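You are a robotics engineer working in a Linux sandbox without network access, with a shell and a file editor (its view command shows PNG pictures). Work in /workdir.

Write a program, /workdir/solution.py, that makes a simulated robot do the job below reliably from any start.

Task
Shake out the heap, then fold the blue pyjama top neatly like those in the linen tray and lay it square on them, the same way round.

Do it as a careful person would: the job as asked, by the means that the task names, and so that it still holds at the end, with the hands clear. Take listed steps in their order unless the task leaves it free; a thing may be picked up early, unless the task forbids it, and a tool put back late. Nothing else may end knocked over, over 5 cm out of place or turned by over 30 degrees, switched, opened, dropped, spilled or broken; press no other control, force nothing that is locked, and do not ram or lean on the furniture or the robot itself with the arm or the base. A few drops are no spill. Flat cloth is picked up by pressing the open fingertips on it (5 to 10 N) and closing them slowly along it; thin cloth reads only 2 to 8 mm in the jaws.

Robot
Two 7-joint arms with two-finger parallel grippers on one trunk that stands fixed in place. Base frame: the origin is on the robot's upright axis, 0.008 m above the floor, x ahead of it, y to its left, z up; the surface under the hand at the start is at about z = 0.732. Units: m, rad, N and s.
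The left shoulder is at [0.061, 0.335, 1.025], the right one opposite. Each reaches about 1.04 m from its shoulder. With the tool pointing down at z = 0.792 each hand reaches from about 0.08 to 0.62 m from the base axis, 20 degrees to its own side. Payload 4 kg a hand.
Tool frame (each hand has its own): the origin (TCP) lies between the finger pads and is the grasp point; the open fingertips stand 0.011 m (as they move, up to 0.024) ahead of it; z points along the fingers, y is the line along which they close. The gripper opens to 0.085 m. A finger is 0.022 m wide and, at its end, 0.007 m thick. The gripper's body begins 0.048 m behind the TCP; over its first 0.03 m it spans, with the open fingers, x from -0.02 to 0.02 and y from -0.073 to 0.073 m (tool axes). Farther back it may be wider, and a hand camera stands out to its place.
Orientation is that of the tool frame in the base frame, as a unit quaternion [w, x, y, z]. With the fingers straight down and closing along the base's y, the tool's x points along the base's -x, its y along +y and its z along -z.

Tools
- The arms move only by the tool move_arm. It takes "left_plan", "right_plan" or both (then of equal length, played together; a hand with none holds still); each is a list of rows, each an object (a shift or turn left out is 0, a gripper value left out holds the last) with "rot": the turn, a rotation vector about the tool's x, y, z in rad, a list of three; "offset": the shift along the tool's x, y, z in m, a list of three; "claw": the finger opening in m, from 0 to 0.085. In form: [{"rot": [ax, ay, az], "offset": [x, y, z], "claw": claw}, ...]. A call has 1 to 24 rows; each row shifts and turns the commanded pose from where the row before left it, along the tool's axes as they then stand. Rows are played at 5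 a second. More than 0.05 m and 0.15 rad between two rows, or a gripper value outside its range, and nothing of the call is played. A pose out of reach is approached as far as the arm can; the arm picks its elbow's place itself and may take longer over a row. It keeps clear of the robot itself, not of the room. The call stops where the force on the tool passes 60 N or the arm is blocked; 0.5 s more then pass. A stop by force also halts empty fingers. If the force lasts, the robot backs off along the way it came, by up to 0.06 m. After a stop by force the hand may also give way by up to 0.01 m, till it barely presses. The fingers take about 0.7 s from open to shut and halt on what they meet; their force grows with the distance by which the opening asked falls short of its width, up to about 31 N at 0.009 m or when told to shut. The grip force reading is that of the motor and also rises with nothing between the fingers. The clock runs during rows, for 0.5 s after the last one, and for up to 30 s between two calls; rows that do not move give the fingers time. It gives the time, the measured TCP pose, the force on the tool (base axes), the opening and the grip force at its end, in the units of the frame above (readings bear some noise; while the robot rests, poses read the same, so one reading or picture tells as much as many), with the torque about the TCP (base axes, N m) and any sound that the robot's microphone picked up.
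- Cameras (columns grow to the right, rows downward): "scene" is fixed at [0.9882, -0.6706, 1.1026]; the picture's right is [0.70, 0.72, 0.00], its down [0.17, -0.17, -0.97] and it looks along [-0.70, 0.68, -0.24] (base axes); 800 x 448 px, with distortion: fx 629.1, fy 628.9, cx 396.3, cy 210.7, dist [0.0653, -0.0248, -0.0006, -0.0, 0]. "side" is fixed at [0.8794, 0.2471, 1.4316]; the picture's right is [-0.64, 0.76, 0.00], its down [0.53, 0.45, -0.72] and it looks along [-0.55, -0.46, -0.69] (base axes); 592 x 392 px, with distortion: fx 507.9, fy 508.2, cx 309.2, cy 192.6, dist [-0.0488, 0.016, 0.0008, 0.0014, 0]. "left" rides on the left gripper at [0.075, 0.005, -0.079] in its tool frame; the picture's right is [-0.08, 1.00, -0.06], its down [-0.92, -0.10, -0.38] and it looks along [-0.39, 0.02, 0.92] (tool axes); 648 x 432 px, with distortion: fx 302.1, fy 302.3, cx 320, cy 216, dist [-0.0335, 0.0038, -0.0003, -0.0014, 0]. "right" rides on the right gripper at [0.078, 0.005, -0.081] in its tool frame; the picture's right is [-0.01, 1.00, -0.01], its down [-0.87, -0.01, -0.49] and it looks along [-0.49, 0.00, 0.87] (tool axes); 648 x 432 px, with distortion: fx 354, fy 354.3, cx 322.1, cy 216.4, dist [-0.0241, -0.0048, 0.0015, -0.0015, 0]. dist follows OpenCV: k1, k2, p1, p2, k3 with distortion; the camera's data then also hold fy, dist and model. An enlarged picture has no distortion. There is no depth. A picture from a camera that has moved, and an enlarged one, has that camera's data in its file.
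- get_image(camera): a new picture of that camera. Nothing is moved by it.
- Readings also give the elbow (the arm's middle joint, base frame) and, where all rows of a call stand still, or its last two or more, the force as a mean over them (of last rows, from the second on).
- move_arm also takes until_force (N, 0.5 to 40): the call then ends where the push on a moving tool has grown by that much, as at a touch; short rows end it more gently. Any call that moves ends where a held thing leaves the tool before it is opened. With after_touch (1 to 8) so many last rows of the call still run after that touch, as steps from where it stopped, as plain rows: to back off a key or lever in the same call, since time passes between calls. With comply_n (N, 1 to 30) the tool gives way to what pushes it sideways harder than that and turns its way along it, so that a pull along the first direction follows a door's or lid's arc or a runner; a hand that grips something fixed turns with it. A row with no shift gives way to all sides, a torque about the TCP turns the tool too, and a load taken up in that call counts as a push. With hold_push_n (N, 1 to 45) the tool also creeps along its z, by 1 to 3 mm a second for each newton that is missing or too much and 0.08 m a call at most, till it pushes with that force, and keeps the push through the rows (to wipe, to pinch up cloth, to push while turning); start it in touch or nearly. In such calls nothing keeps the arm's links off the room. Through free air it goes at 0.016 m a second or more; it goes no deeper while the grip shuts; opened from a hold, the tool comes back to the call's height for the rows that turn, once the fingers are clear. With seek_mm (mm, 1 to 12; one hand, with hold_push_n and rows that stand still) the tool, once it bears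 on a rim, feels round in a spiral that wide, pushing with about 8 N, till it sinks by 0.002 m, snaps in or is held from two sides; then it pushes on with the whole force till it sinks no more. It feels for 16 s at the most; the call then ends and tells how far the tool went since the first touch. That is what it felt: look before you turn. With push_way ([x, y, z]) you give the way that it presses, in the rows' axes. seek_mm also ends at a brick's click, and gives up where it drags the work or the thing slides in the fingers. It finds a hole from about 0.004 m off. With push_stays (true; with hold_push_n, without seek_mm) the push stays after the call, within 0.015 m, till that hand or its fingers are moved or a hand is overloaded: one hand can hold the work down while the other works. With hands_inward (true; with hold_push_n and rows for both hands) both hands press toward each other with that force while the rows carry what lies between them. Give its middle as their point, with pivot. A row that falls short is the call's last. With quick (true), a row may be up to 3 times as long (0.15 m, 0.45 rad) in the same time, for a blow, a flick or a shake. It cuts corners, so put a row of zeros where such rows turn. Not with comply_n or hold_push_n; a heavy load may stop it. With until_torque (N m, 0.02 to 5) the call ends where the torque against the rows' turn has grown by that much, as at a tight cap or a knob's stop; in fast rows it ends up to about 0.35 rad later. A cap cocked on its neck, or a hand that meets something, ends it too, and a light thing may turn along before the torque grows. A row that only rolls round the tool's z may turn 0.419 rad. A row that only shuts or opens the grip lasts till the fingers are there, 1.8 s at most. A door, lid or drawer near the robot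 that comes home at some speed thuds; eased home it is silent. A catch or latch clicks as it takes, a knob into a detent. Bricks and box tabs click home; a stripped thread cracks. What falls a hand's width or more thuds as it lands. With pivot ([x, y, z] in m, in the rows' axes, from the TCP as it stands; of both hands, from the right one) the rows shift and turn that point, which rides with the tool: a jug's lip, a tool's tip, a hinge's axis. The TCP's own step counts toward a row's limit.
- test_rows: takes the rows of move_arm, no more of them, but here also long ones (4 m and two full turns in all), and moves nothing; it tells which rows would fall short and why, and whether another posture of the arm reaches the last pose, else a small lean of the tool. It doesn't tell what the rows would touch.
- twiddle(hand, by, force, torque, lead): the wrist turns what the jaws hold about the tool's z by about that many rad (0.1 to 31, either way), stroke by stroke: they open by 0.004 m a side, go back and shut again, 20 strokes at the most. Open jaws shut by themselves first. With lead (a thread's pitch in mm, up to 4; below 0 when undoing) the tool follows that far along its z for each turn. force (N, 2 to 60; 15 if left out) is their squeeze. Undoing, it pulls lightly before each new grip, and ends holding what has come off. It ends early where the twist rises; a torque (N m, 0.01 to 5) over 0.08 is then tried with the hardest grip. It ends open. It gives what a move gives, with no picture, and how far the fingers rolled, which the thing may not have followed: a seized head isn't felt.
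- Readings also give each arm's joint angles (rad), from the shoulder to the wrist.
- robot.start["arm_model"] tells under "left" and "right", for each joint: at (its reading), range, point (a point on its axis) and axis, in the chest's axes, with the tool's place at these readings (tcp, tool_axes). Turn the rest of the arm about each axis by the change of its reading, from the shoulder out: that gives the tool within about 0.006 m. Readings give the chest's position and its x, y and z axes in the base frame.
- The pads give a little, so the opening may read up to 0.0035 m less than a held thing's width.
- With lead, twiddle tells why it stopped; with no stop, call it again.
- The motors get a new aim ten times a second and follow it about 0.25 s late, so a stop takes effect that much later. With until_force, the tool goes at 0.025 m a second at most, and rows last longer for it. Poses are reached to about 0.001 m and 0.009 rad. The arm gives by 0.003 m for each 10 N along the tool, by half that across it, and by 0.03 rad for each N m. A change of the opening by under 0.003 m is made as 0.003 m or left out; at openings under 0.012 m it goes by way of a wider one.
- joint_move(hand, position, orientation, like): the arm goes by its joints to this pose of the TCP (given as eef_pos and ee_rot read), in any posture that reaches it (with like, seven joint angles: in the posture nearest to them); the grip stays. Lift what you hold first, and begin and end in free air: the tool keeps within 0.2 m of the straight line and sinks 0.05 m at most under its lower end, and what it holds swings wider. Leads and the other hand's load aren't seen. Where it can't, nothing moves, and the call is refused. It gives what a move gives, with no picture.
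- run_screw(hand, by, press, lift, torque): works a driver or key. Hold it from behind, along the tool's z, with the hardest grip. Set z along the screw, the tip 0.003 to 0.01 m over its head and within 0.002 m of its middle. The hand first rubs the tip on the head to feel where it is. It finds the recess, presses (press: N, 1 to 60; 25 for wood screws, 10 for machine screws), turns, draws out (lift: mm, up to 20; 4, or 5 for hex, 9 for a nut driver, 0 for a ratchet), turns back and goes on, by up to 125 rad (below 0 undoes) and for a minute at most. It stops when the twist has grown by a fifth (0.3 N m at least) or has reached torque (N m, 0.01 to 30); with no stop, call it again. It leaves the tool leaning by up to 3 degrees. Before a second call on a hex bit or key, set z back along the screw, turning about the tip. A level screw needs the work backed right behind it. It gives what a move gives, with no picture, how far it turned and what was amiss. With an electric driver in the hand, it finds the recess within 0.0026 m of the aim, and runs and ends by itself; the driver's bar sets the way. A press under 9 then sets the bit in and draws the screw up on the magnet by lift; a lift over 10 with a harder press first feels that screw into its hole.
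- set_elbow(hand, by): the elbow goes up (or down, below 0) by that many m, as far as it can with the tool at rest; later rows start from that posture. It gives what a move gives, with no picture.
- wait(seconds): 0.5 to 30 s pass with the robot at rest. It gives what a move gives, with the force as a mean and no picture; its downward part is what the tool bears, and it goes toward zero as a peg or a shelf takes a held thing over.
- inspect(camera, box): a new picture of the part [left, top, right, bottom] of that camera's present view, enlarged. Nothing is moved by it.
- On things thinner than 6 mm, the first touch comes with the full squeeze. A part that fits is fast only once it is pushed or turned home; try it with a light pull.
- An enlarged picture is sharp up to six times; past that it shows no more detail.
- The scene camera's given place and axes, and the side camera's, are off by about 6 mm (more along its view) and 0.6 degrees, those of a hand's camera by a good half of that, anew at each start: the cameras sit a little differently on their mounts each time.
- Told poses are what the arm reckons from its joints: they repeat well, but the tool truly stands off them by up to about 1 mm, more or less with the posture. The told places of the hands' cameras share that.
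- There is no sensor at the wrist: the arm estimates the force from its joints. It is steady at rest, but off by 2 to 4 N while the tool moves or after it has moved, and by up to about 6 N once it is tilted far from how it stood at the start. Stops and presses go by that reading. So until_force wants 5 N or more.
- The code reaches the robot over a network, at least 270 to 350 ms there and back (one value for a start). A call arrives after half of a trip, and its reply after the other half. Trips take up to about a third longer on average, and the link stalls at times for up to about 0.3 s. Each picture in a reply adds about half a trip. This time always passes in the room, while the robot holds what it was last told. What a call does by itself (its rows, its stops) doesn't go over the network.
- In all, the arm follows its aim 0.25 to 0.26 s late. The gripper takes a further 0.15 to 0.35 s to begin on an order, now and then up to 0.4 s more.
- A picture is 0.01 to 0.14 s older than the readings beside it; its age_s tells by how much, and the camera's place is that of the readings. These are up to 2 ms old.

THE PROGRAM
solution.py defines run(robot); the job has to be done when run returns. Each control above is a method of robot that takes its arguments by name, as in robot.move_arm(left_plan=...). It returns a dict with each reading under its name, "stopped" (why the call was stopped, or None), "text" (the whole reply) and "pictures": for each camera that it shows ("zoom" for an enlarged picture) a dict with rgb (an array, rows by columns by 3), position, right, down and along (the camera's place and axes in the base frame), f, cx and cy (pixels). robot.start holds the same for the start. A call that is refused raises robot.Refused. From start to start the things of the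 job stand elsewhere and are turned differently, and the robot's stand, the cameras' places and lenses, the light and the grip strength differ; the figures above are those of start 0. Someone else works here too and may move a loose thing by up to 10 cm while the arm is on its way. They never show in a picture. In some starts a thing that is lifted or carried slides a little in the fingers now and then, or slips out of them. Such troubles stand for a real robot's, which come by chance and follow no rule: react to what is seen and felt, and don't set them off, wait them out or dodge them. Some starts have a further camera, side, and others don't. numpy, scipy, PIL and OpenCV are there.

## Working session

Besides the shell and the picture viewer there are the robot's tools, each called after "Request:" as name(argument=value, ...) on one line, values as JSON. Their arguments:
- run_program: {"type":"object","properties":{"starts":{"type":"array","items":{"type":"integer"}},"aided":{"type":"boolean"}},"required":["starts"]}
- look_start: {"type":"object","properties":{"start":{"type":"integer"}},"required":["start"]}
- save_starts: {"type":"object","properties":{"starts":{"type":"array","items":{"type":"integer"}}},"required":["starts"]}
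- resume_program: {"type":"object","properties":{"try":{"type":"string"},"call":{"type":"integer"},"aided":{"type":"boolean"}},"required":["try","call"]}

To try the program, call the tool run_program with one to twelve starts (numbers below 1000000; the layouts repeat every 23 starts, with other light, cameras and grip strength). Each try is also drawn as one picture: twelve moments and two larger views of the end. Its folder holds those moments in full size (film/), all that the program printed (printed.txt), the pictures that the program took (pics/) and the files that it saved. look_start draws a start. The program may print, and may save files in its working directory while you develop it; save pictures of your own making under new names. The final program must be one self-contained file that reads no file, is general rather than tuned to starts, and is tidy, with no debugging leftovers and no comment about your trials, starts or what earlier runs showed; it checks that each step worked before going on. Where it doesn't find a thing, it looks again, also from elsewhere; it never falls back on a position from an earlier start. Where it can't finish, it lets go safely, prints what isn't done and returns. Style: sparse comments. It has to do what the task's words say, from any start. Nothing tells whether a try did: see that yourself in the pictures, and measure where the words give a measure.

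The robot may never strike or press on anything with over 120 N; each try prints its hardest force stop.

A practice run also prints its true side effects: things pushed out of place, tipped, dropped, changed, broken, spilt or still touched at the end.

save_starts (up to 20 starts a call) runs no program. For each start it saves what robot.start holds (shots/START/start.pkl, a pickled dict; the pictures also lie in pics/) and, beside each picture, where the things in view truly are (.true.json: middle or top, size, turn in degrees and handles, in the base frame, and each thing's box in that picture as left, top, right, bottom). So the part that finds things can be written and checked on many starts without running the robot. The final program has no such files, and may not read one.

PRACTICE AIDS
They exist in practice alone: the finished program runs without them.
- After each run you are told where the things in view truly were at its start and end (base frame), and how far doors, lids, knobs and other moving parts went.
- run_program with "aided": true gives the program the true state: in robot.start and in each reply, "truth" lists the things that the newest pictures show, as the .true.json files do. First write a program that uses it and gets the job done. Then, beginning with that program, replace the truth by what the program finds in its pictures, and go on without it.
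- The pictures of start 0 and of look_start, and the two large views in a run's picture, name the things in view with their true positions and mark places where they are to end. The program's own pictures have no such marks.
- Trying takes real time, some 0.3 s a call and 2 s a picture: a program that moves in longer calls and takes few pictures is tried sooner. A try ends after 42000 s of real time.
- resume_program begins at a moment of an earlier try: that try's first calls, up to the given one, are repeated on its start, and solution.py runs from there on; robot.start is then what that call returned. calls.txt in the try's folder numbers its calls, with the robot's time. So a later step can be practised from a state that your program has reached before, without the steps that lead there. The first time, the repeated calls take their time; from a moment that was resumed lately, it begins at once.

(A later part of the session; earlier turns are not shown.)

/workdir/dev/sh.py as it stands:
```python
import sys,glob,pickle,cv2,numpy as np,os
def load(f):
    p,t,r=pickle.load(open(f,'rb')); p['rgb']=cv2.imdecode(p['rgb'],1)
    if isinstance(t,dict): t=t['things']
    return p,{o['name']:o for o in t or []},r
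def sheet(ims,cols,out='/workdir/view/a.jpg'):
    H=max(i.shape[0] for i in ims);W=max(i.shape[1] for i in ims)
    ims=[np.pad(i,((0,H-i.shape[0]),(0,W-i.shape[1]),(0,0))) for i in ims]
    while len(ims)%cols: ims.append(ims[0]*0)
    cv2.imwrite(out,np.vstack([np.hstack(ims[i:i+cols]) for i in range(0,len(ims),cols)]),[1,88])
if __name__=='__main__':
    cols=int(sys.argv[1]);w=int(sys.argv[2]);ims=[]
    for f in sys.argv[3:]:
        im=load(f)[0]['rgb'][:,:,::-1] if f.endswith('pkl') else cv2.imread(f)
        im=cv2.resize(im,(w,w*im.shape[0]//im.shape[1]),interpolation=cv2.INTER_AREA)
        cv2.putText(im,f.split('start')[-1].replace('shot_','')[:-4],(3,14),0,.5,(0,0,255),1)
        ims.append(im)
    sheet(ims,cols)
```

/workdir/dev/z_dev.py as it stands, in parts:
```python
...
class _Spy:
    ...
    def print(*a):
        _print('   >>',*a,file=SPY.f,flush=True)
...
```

View /workdir/view/a.jpg

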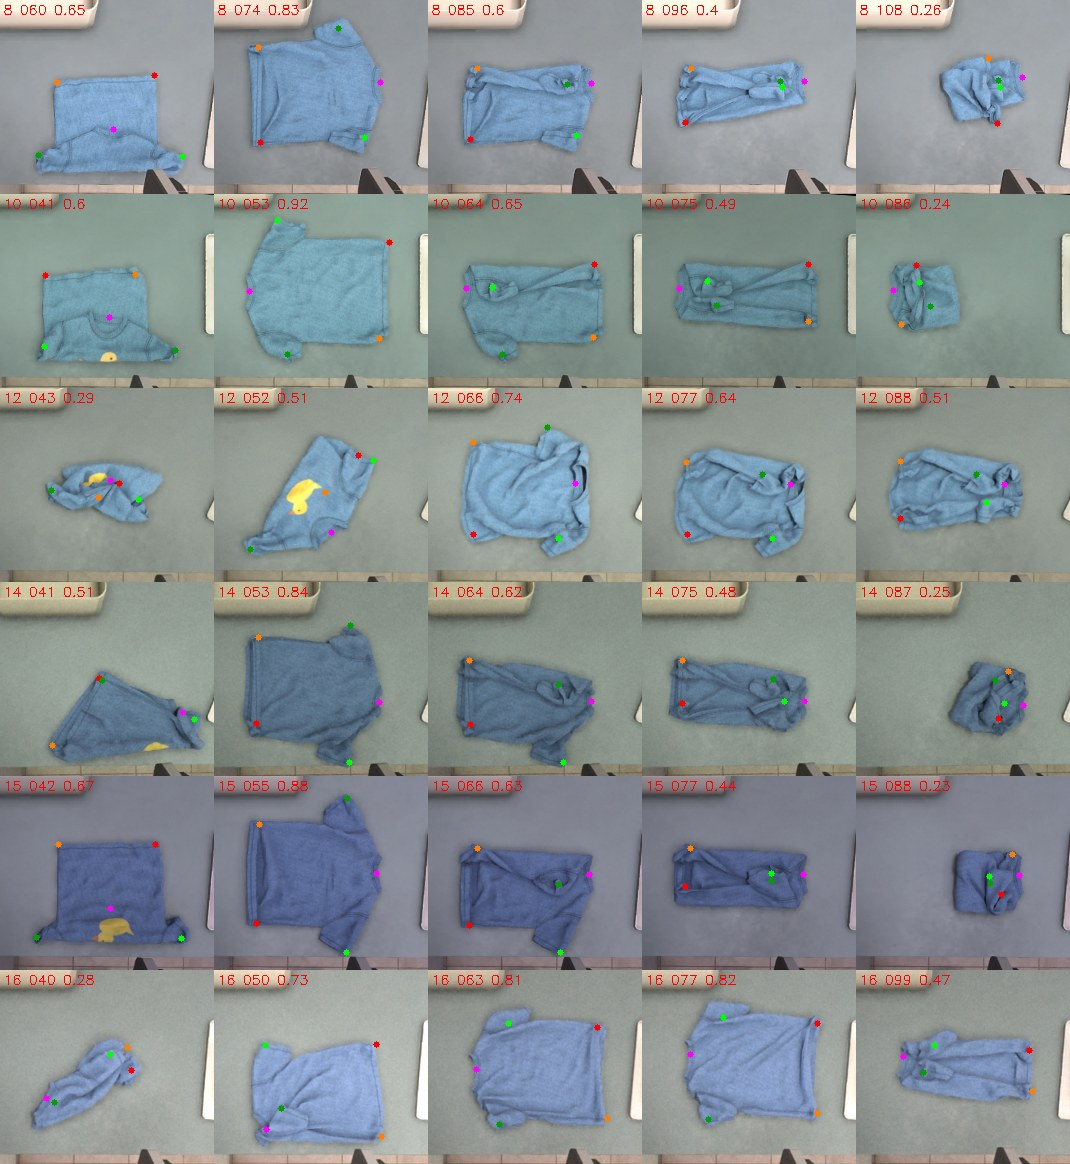

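View /workdir/start0/pics/000_side.png

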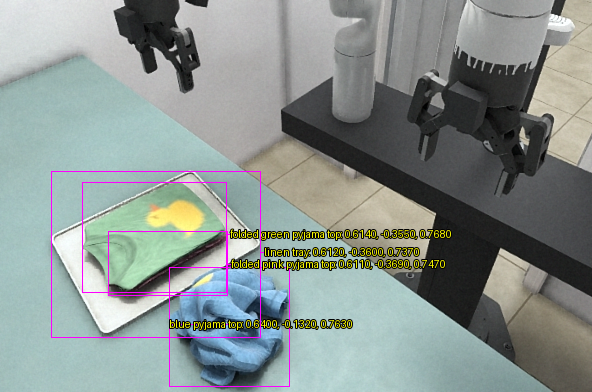

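```bash
cd /workdir && python3 - <<'E'
import sys,glob
sys.path.insert(0,'dev')
from sh import *
for s in (10,15):
    f=sorted(glob.glob(f'runs/009_start{s}/shot_*'))[-1]
    p,t,r=load(f)
    for k,v in t.items(): print(v)
E
cat runs/009_start10/printed.txt | head -30; python3 dev/sh.py 3 520 $(for s in 8 10 14 15 16 17 18 19; do ls runs/009_start$s/shot_*right.pkl | tail -1; done)
```

```text
{'name': 'blue pyjama top', 'centre': [0.693, -0.408, 0.818], 'corners': [[0.781, -0.464, 0.809], [0.771, -0.322, 0.812], [0.593, -0.361, 0.811], [0.647, -0.507, 0.81]], 'top_z': 0.873, 'own_corners': [[0.709, -0.388, 0.795], [0.747, -0.415, 0.795], [0.774, -0.464, 0.796], [0.742, -0.338, 0.798]], 'lies_open': 0.24, 'neck': [0.766, -0.411, 0.845]}
{'name': 'folded green pyjama top', 'centre': [0.696, -0.407, 0.783], 'size': [0.189, 0.229, 0.021], 'yaw': -85.0, 'tilt': 0, 'foot_top_z': [0.773, 0.793]}
{'name': 'folded pink pyjama top', 'centre': [0.695, -0.415, 0.762], 'size': [0.189, 0.229, 0.021], 'yaw': -88.0, 'tilt': 0, 'foot_top_z': [0.749, 0.774]}
{'name': 'linen tray', 'centre': [0.695, -0.412, 0.752], 'size': [0.26, 0.3, 0.011], 'yaw': -86.0, 'tilt': 0, 'foot_top_z': [0.747, 0.758]}
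{'name': 'blue pyjama top', 'centre': [0.579, -0.363, 0.806], 'corners': [[0.691, -0.283, 0.802], [0.522, -0.273, 0.812], [0.487, -0.426, 0.799], [0.662, -0.476, 0.789]], 'top_z': 0.845, 'own_corners': [[0.68, -0.296, 0.807], [0.606, -0.463, 0.786], [0.609, -0.367, 0.8], [0.585, -0.376, 0.803]], 'lies_open': 0.26, 'neck': [0.679, -0.421, 0.791]}
{'name': 'folded green pyjama top', 'centre': [0.637, -0.364, 0.779], 'size': [0.189, 0.229, 0.021], 'yaw': -91.0, 'tilt': 0, 'foot_top_z': [0.769, 0.79]}
{'name': 'folded pink pyjama top', 'centre': [0.636, -0.375, 0.758], 'size': [0.189, 0.229, 0.021], 'yaw': -93.0, 'tilt': 0, 'foot_top_z': [0.746, 0.771]}
{'name': 'linen tray', 'centre': [0.636, -0.369, 0.749], 'size': [0.26, 0.3, 0.011], 'yaw': -92.0, 'tilt': 0, 'foot_top_z': [0.743, 0.754]}
real 2850
```

View /workdir/view/a.jpg

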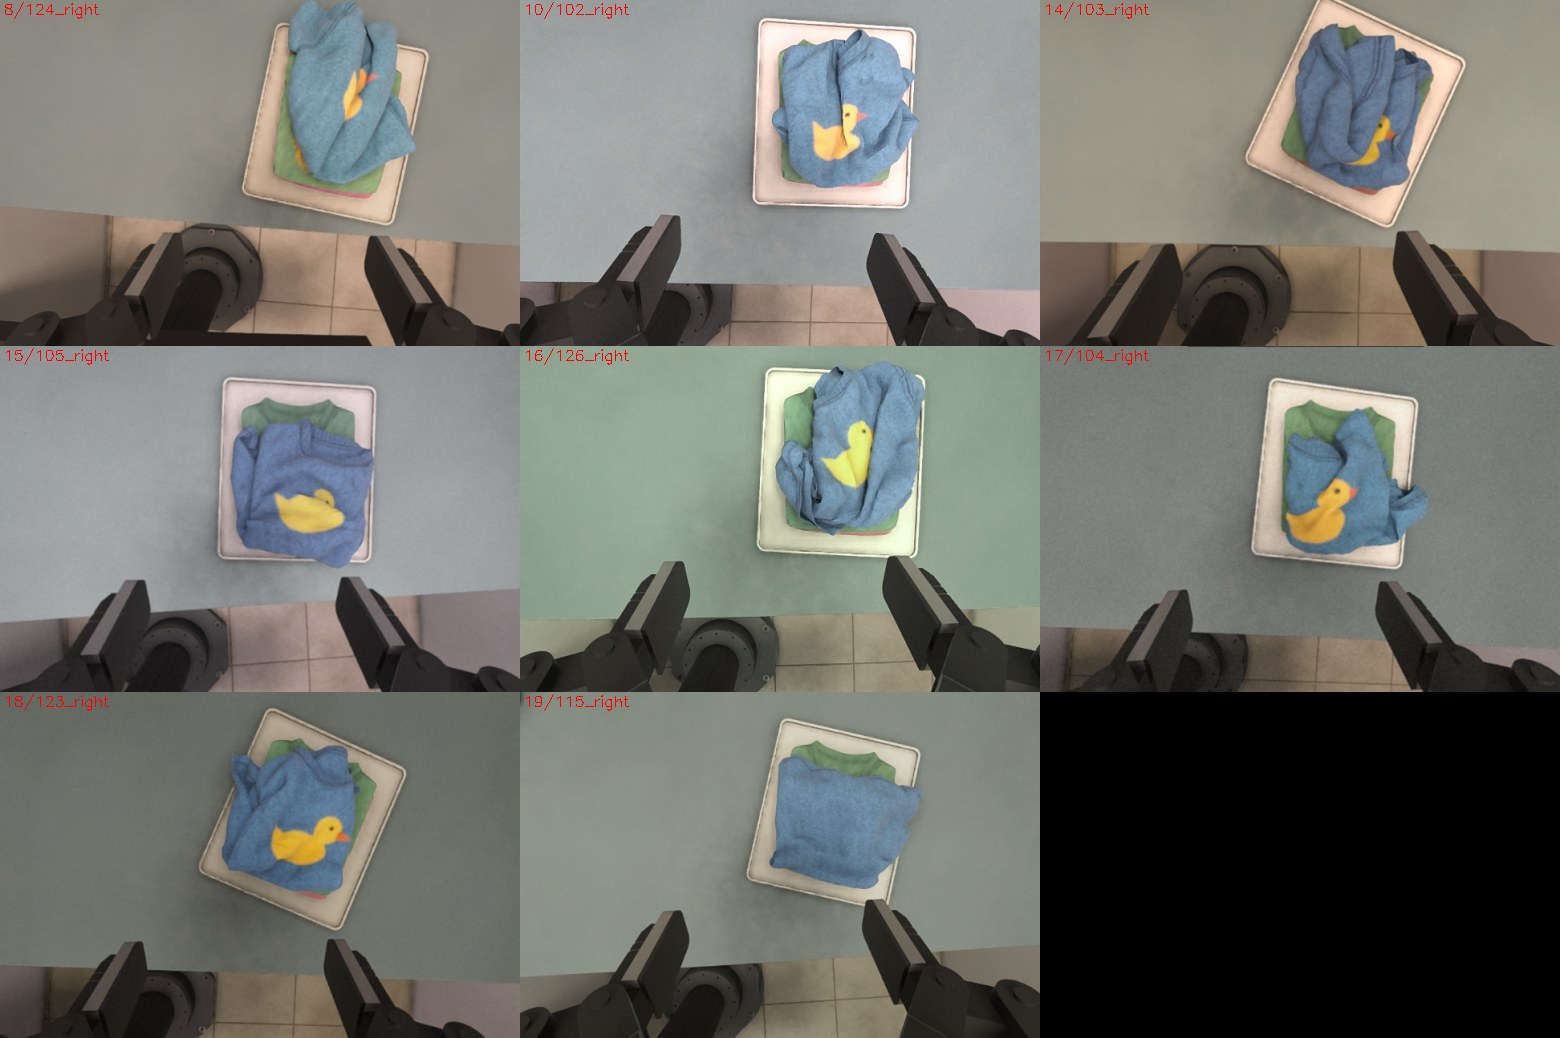

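```bash
cd /workdir && for r in 007_start9 008_start8; do cut -c1-100 runs/$r/log.txt | head -20; done; ls runs | head -20; cut -c1-110 runs/001_start0/log.txt 2>/dev/null| tail -5; grep -v '!!' runs/009_start10/log.txt | cut -c1-130
```

```text
002_start0
003_start0
003_start13
003_start2
003_start9
004_start0
004_start1
004_start10
004_start13
004_start2
004_start3
004_start4
004_start5
004_start6
004_start7
004_start8
004_start9
005_start0
005_start13
005_start5
   >> {'cycles': 5, 'gap': 0.036, 'across': 1, 'shoulders': 0, 'hands': 1, 'edge': 0, 'packet_gap': 0.04}
#1 [1s] t=None get_image camera=left
#2 [1s] t=None get_image camera=right
#3 [8s] t=10.0 joint_move hand=right | R [ 0.544 -0.256  1.337] F[-1.1  3.  -2.1] w85.2 ey-0.33 q[ 0.2  0.1 -0.   1.   0.1  1.4 -0
#4 [15s] t=19.7 joint_move hand=left | L [0.551 0.198 1.329] F[ 2.3 -2.4 -2.5] w85.2 ey0.33 q[ 0.4  0.1 -0.1  1.1  0.3  1.3 -0.4]
#5 [16s] t=None get_image camera=left
#6 [17s] t=None get_image camera=right
#7 [20s] t=23.3 move_arm left_plan=7 quick=True | L [0.519 0.199 0.802] F[-1.3 -0.5 -1.3] w0.0 ey0.26 q[ 0.3  0.7  0.   1.7 -0.   
#8 [22s] t=26.9 move_arm left_plan=24 until_force=7 | L [0.519 0.2   0.77 ] F[ 0.  -1.2  1.1] w0.0 ey0.25 q[ 0.3  0.8  0.   1.7 -0
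#9 [25s] t=29.1 move_arm left_plan=7 quick=True | L [0.55 0.2  1.28] F[-0.3 -1.4 -2.8] w85.2 ey0.33 q[ 0.4  0.   0.   1.3  0.3  1.
#10 [25s] t=None get_image camera=left
#11 [27s] t=31.5 move_arm right_plan=4 quick=True | R [ 0.564 -0.513  1.088] F[-0.2  0.7 -1.1] w85.2 ey-0.37 q[-0.3  0.3  0.2  1.5
#12 [28s] t=None get_image camera=right
#13 [29s] t=33.6 move_arm right_plan=3 quick=True | R [ 0.566 -0.311  1.091] F[ 0.3  0.5 -3.4] w85.2 ey-0.32 q[ 0.1  0.2  0.1  1.6
#14 [30s] t=None get_image camera=right
#15 [32s] t=36.6 move_arm left_plan=2 quick=True | L [0.65  0.325 1.178] F[ 1.3  0.1 -0.9] w85.2 ey0.32 q[ 0.1  0.3  0.2  1.3 -0.1
#16 [33s] t=None get_image camera=left
   >> tub [0.754 0.333] -7.0 [0.253 0.322]
   >> park [1.009 0.34 ]
#17 [35s] t=40.2 move_arm left_plan=4 quick=True | L [0.684 0.185 0.901] F[ 1.6 -1.1 -2. ] w45.2 ey0.23 q[ 0.4  0.6  0.2  1.9  0. 
#18 [39s] t=44.3 move_arm left_plan=8 until_force=8 | L [0.683 0.183 0.822] F[ 1.3 -2.5 -1.6] w45.2 ey0.21 q[ 0.4  0.8  0.2  1.9 -
#19 [40s] t=46.1 move_arm left_plan=2 | L [0.683 0.182 0.822] F[ 1.8 -3.4 -0.6] w4.1 ey0.21 q[ 0.4  0.8  0.2  1.9 -0.  -0.3 -0.2]
#20 [58s] t=58.4 move_arm left_plan=20 until_force=20 | L [0.968 0.181 0.823] F[ 1.1 -1.7 -2.1] w4.1 ey0.21 q[ 0.3  1.3  0.4  0.5 
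#21 [60s] t=60.5 move_arm left_plan=3 | L [0.952 0.181 0.901] F[ 1.6 -2.2 -5.9] w39.9 ey0.21 q[ 0.3  1.2  0.4  0.6 -0.1  0.6 -0.3]
#22 [63s] t=63.5 move_arm left_plan=5 right_plan=5 quick=True | L [0.433 0.134 1.309] F[ 0.2 -1.4 -0.4] w85.2 ey0.35 q[ 1.1 -0.   
#23 [63s] t=None get_image camera=left
#24 [64s] t=None get_image camera=right
   >> creased 0.02745830995608248 0.5701149877402563
#25 [77s] t=67.9 move_arm left_plan=7 right_plan=7 quick=True | L [0.557 0.04  0.782] F[ 0.7 -0.3  0.4] w45.2 ey0.15 q[ 0.7  0.8  
#26 [310s] t=75.9 move_arm left_plan=7 hold_push_n=7 push_way=[-0.1736481776667567, 0.0, 0.9848077530112234] | L [0.56  0.04  0.77
#27 [442s] t=81.2 move_arm left_plan=17 quick=True | L [ 0.739 -0.096  1.328] F[ 1.7 -2.2 -1.7] w6.0 ey0.20 q[ 0.7  0.5  0.3  0.8 
#28 [533s] t=85.3 move_arm left_plan=16 | L [0.466 0.206 0.791] F[ 1.5 -1.8 -0.1] w6.0 ey0.25 q[ 0.4  0.6  0.1  2.1 -0.2  0.3  0.5
#29 [567s] t=86.9 move_arm left_plan=1 | L [0.467 0.206 0.791] F[ 1.2 -2.2 -0.2] w35.2 ey0.25 q[ 0.4  0.6  0.1  2.1 -0.2  0.3  0.5
#30 [586s] t=90.1 move_arm left_plan=7 right_plan=7 quick=True | L [0.436 0.131 1.308] F[ 1.4 -1.6 -2.3] w85.2 ey0.34 q[ 0.9 -0.  
#31 [588s] t=None get_image camera=left
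#32 [589s] t=None get_image camera=right
   >> flat 0.051745005516320795 0.7024589806061324 277.4428939916349 [0.238 0.043] 1188
   >> creased 0.012909245763997764 0.8505284193637843
#33 [601s] t=94.6 move_arm left_plan=7 right_plan=7 quick=True | L [0.47  0.205 0.783] F[ 0.3 -0.4  0.9] w45.2 ey0.24 q[ 0.4  0.6 
#34 [886s] t=103.8 move_arm left_plan=7 right_plan=7 hold_push_n=7 push_way=[-0.17364817766684354, 0.0, 0.9848077530117157] | L [0
#35 [975s] t=107.0 move_arm left_plan=8 right_plan=8 quick=True | L [0.617 0.174 1.264] F[ 1.3  0.  -1.4] w4.8 ey0.28 q[ 0.3  0.4 
#36 [1026s] t=109.1 move_arm left_plan=4 right_plan=4 until_force=5 | L [0.615 0.191 1.263] F[ 1.1 -3.7 -1.1] w4.8 ey0.28 q[ 0.3  
   >> span 0.37232466067738096 0.39040534807786753 None
#37 [1135s] t=113.1 move_arm left_plan=9 right_plan=9 quick=True | L [0.617 0.174 1.268] F[-0.7 -1.  -1.3] w4.8 ey0.28 q[ 0.4  0.4
#38 [1297s] t=118.7 move_arm left_plan=22 right_plan=22 | L [0.439 0.2   0.791] F[ 1.9 -2.6 -0.4] w4.8 ey0.25 q[ 0.4  0.6  0.1  2.
#39 [1334s] t=120.2 move_arm left_plan=1 right_plan=1 | L [0.439 0.2   0.791] F[ 1.4 -1.3 -0.3] w34.8 ey0.25 q[ 0.4  0.6  0.1  2.2
#40 [1351s] t=123.6 move_arm left_plan=7 right_plan=7 quick=True | L [0.434 0.131 1.307] F[ 1.4 -3.  -3.2] w84.8 ey0.34 q[ 0.8 -0.
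#41 [1352s] t=None get_image camera=left
#42 [1353s] t=None get_image camera=right
   >> flat 0.0349771956183119 0.8157110559355685 98.53002326921539 [0.176 0.03 ] 133
   >> creased 0.009324863128017027 0.9287788849582632
#43 [1358s] t=127.7 move_arm left_plan=7 right_plan=7 quick=True | L [0.666 0.193 0.785] F[ 1.2 -0.1  0.1] w35.5 ey0.26 q[ 0.2  0.
#44 [1489s] t=136.2 move_arm left_plan=7 right_plan=7 hold_push_n=7 push_way=[-0.17364817766684354, 0.0, 0.9848077530117157] | L [
#45 [1534s] t=139.5 move_arm left_plan=8 right_plan=8 quick=True | L [0.62  0.117 1.261] F[ 0.8 -0.4 -1.6] w3.2 ey0.28 q[ 0.4  0.4
#46 [1555s] t=141.2 move_arm left_plan=7 right_plan=7 until_force=5 | L [0.619 0.126 1.26 ] F[ 2.5 -4.2 -2.1] w3.2 ey0.29 q[ 0.3  
   >> span 0.2545477931979618 0.2541378140540288 [-0.207  0.153]
#47 [1602s] t=145.3 move_arm left_plan=9 right_plan=9 quick=True | L [0.62  0.108 1.267] F[ 2.5 -1.4 -1.8] w3.2 ey0.28 q[ 0.4  0.4
#48 [1636s] t=148.1 move_arm left_plan=9 right_plan=9 quick=True | L [0.757 0.032 1.195] F[ 1.8 -1.7 -2.9] w3.2 ey0.26 q[ 0.3  0.7
#49 [1640s] t=None get_image camera=scene
   >> print share 0.2082758620689655 0.7393103448275862
   >> seen True side -1 turned 0.0
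#50 [1719s] t=154.9 move_arm left_plan=23 right_plan=23 | L [ 0.771 -0.159  0.785] F[ 2.6 -2.6 -2.2] w3.2 ey0.13 q[ 0.5  1.2 -0.2 
#51 [1742s] t=157.2 move_arm left_plan=1 right_plan=1 | L [ 0.772 -0.159  0.784] F[ 2.5 -3.1 -1.4] w35.2 ey0.13 q[ 0.5  1.2 -0.2  
#52 [1753s] t=161.7 move_arm left_plan=8 right_plan=8 quick=True | L [0.436 0.133 1.307] F[ 2.5 -1.2 -0.1] w85.2 ey0.34 q[ 1.2 -0.
#53 [1754s] t=None get_image camera=left
#54 [1754s] t=None get_image camera=right
   >> flat 0.012159396900067721 0.9810973335645803 89.06527895666369 [0.26  0.017] 0
#55 [1765s] t=167.1 move_arm left_plan=8 right_plan=8 quick=True | L [0.832 0.151 0.784] F[ 0.5 -1.9 -2.2] w36.4 ey0.22 q[ 0.3  1.
#56 [1875s] t=175.1 move_arm left_plan=7 right_plan=7 hold_push_n=7 push_way=[-0.3007057995041226, 0.0, 0.9537169507477496] | L [0
#57 [1882s] t=None get_image camera=side
#58 [1889s] t=None get_image camera=right
#59 [1942s] t=179.4 move_arm left_plan=12 right_plan=12 | L [0.635 0.138 0.781] F[ 1.4 -2.3  1. ] w3.6 ey0.19 q[ 0.5  0.9  0.2  1.
#60 [1948s] t=None get_image camera=side
#61 [1956s] t=None get_image camera=right
#62 [1987s] t=182.0 move_arm left_plan=1 right_plan=1 | L [0.635 0.139 0.78 ] F[ 2.8 -0.4 -0.7] w35.5 ey0.19 q[ 0.5  0.9  0.2  1.4
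#63 [2010s] t=185.4 move_arm left_plan=7 right_plan=7 quick=True | L [0.433 0.133 1.306] F[ 0.3 -1.5 -2.2] w84.8 ey0.35 q[ 1.1 -0.
#64 [2011s] t=None get_image camera=left
#65 [2012s] t=None get_image camera=right
#66 [2025s] t=191.4 move_arm left_plan=7 right_plan=7 quick=True | L [0.455 0.136 0.786] F[ 1.6 -1.8 -0.6] w36.4 ey0.23 q[ 0.4  0.
#67 [2108s] t=197.2 move_arm left_plan=7 right_plan=7 hold_push_n=7 push_way=[-0.08715574274761459, 0.0, 0.9961946980912474] | L [
#68 [2120s] t=None get_image camera=side
#69 [2132s] t=None get_image camera=right
#70 [2196s] t=201.7 move_arm left_plan=12 right_plan=12 | L [0.612 0.143 0.78 ] F[-1.2 -1.1  0.5] w4.1 ey0.22 q[ 0.4  0.9  0.1  1.
#71 [2204s] t=None get_image camera=side
#72 [2213s] t=None get_image camera=right
#73 [2242s] t=204.2 move_arm left_plan=1 right_plan=1 | L [0.612 0.143 0.779] F[-0.7 -0.3  0.2] w34.8 ey0.22 q[ 0.4  0.9  0.1  1.4
#74 [2260s] t=208.8 move_arm left_plan=7 right_plan=7 quick=True | L [0.437 0.13  1.307] F[ 1.2 -1.5 -2.2] w85.2 ey0.34 q[ 0.9 -0.
#75 [2261s] t=None get_image camera=left
#76 [2262s] t=None get_image camera=right
   >> strip [0.422 0.193] 94.06527895666369
#77 [2276s] t=214.2 move_arm left_plan=8 right_plan=8 quick=True | L [ 0.716 -0.142  0.79 ] F[ 2.5 -0.9 -2.3] w36.0 ey0.13 q[ 0.5 
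#78 [2329s] t=217.7 move_arm left_plan=7 right_plan=7 hold_push_n=7 push_way=[-0.42261826174048817, 0.0, 0.9063077870361969] | L [
#79 [2336s] t=None get_image camera=side
#80 [2345s] t=None get_image camera=right
#81 [2426s] t=223.2 move_arm left_plan=18 right_plan=18 | L [0.696 0.188 0.786] F[ 1.9 -2.4  0.9] w4.4 ey0.31 q[ 0.1  1.  -0.1  1.
#82 [2435s] t=None get_image camera=side
#83 [2448s] t=None get_image camera=right
#84 [2484s] t=225.8 move_arm left_plan=1 right_plan=1 | L [0.697 0.188 0.786] F[ 1.  -1.4  1. ] w35.2 ey0.31 q[ 0.1  1.  -0.1  1.1
#85 [2510s] t=229.8 move_arm left_plan=7 right_plan=7 quick=True | L [0.435 0.132 1.308] F[ 2.1 -1.1 -0.6] w85.2 ey0.34 q[ 0.6 -0.
#86 [2511s] t=None get_image camera=left
#87 [2512s] t=None get_image camera=right
   >> packet [0.202 0.202] 102.56527895666369
#88 [2530s] t=234.3 move_arm left_plan=7 right_plan=7 quick=True | L [0.464 0.338 1.247] F[ 0.9 -2.  -0.5] w85.2 ey0.35 q[ 0.3 -0.
#89 [2592s] t=237.9 move_arm right_plan=7 hold_push_n=7 push_way=[-0.1736481776667567, 0.0, 0.9848077530112234] | R [0.627 0.074 0
#90 [2672s] t=243.3 move_arm right_plan=23 | R [ 0.636 -0.088  1.075] F[-0.4  3.5 -1.8] w4.4 ey-0.34 q[-0.   0.6 -0.7  1.1  0.4  1
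#91 [2677s] t=None get_image camera=side
#92 [2682s] t=None get_image camera=right
#93 [2717s] t=247.1 move_arm right_plan=9 | R [ 0.809 -0.396  1.058] F[-0.5  2.7 -1.8] w4.4 ey-0.42 q[-0.3  0.9 -0.6  0.7  0.5  1.
#94 [2774s] t=251.2 move_arm right_plan=16 | R [ 0.591 -0.415  0.826] F[2.3 2.8 2.1] w4.8 ey-0.41 q[-0.3  0.6 -0.2  2.   0.8  0.2 
#95 [2781s] t=None get_image camera=side
#96 [2790s] t=None get_image camera=right
#97 [2835s] t=254.9 move_arm right_plan=1 | R [ 0.591 -0.415  0.828] F[-0.3  2.1 -1.9] w35.5 ey-0.41 q[-0.3  0.6 -0.2  2.   0.8  0
#98 [2846s] t=256.8 move_arm left_plan=4 right_plan=4 quick=True | L [0.464 0.338 1.247] F[ 0.3 -1.8 -0.4] w85.2 ey0.35 q[ 0.3 -0.
#99 [2847s] t=259.0 move_arm right_plan=5 quick=True | R [ 0.57  -0.515  1.089] F[-2.6  1.9 -2.1] w85.2 ey-0.41 q[-0.7  0.3 -0.3  
#100 [2848s] t=None get_image camera=right
#101 [2849s] t=261.0 move_arm right_plan=2 quick=True | R [ 0.569 -0.314  1.089] F[-2.   0.9 -1.1] w85.2 ey-0.35 q[-0.2  0.2 -0.3 
#102 [2850s] t=None get_image camera=rightcut: runs/007_start9/log.txt: No such file or directory
cut: runs/008_start8/log.txt: No such file or directory
```

```bash
cd /workdir && for r in 002_start0 003_start0 005_start0; do echo $r; grep -v '!!' runs/$r/log.txt | cut -c1-80 | head -32; done; ls runs/007_start9 runs/008_start8; head -20 runs/007_start9/printed.txt; sed -n 45,60p runs/009_start10/calls.txt | cut -c1-150
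```

```text
002_start0
003_start0
005_start0
#1 [1s] t=None get_image camera=left
#2 [1s] t=None get_image camera=right
#3 [6s] t=8.5 joint_move hand=right | R [ 0.555 -0.246  1.337] F[-0.8 -0.7  1.2]
#4 [13s] t=17.5 joint_move hand=left | L [0.543 0.204 1.342] F[ 0.3 -3.3 -0.4] w
#5 [13s] t=None get_image camera=left
#6 [15s] t=None get_image camera=right
#7 [17s] t=21.2 move_arm left_plan=7 quick=True | L [0.521 0.199 0.802] F[-0.3 -
#8 [20s] t=25.8 move_arm left_plan=24 until_force=7 | L [0.521 0.2   0.756] F[-1
#9 [22s] t=28.0 move_arm left_plan=7 quick=True | L [0.543 0.204 1.292] F[-0.3 -
#10 [23s] t=None get_image camera=left
   >> table 0.7317 [0.416 0.463] -3.0 0.8049791675662203
#11 [25s] t=30.5 move_arm right_plan=4 quick=True | R [ 0.493 -0.452  1.072] F[-
#12 [25s] t=None get_image camera=right
#13 [27s] t=32.8 move_arm right_plan=2 quick=True | R [ 0.494 -0.251  1.07 ] F[-
#14 [27s] t=None get_image camera=right
   >> pile [-0.003 -0.001] 1.0390982687825527 [0.213 0.177] -0.0048 z err -0.000
   >> tub true [0.768, 0.261, 0.777] -14.0
#15 [29s] t=34.7 move_arm left_plan=2 quick=True | L [0.66  0.266 1.179] F[ 0.  
#16 [29s] t=None get_image camera=left
   >> tub [0.77 0.26] -13.5 [0.257 0.324]
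   >> park [1.016 0.224]
#17 [31s] t=37.5 move_arm left_plan=4 quick=True | L [0.68  0.119 0.885] F[-2.3 
#18 [34s] t=41.5 move_arm left_plan=8 until_force=8 | L [0.68  0.118 0.806] F[-2
#19 [36s] t=43.3 move_arm left_plan=2 | L [0.68  0.118 0.806] F[-2.5 -2.6  2.9] 
#20 [51s] t=55.5 move_arm left_plan=19 until_force=20 | L [0.954 0.068 0.808] F[
#21 [53s] t=57.5 move_arm left_plan=3 | L [0.938 0.069 0.89 ] F[-0.9 -4.6 -0.2] 
#22 [56s] t=61.1 move_arm left_plan=7 right_plan=7 quick=True | L [0.431 0.244 1
#23 [57s] t=None get_image camera=left
#24 [57s] t=None get_image camera=right
   >> tub parked [1.016, 0.222, 0.777] -3.0
#25 [59s] t=63.5 move_arm right_plan=3 quick=True | R [ 0.471 -0.247  1.271] F[-
#26 [61s] t=66.6 move_arm left_plan=7 quick=True | L [0.954 0.07  0.887] F[-1.8 
runs/007_start9:
calls.txt
film
film.png
printed.txt
solution.py

runs/008_start8:
calls.txt
film
film.png
printed.txt
solution.py
begin 5532.77920460701 ['stopped', 'text', 'time', 'chest position', 'chest axes', 'truth', 'pictures', 'arm_model']
end 5545.850318908691
45 139.5 s move_arm
46 141.2 s move_arm
47 145.3 s move_arm
48 148.1 s move_arm
49 148.4 s get_image
50 154.9 s move_arm
51 157.2 s move_arm
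52 161.7 s move_arm
53 162.1 s get_image
54 162.7 s get_image
55 167.1 s move_arm
56 175.1 s move_arm
57 175.5 s get_image
58 175.9 s get_image
59 179.4 s move_arm
60 179.8 s get_imagegrep: runs/002_start0/log.txt: No such file or directory
grep: runs/003_start0/log.txt: No such file or directory
```

```bash
cd /workdir && ls runs/009_start15/shot_* | tail -22; python3 dev/sh.py 3 600 $(ls runs/009_start15/shot_* | tail -12)
```

```text
runs/009_start15/shot_062_side.pkl
runs/009_start15/shot_063_right.pkl
runs/009_start15/shot_066_left.pkl
runs/009_start15/shot_067_right.pkl
runs/009_start15/shot_070_side.pkl
runs/009_start15/shot_071_right.pkl
runs/009_start15/shot_073_side.pkl
runs/009_start15/shot_074_right.pkl
runs/009_start15/shot_077_left.pkl
runs/009_start15/shot_078_right.pkl
runs/009_start15/shot_081_side.pkl
runs/009_start15/shot_082_right.pkl
runs/009_start15/shot_084_side.pkl
runs/009_start15/shot_085_right.pkl
runs/009_start15/shot_088_left.pkl
runs/009_start15/shot_089_right.pkl
runs/009_start15/shot_094_side.pkl
runs/009_start15/shot_095_right.pkl
runs/009_start15/shot_098_side.pkl
runs/009_start15/shot_099_right.pkl
runs/009_start15/shot_103_right.pkl
runs/009_start15/shot_105_right.pkl
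```

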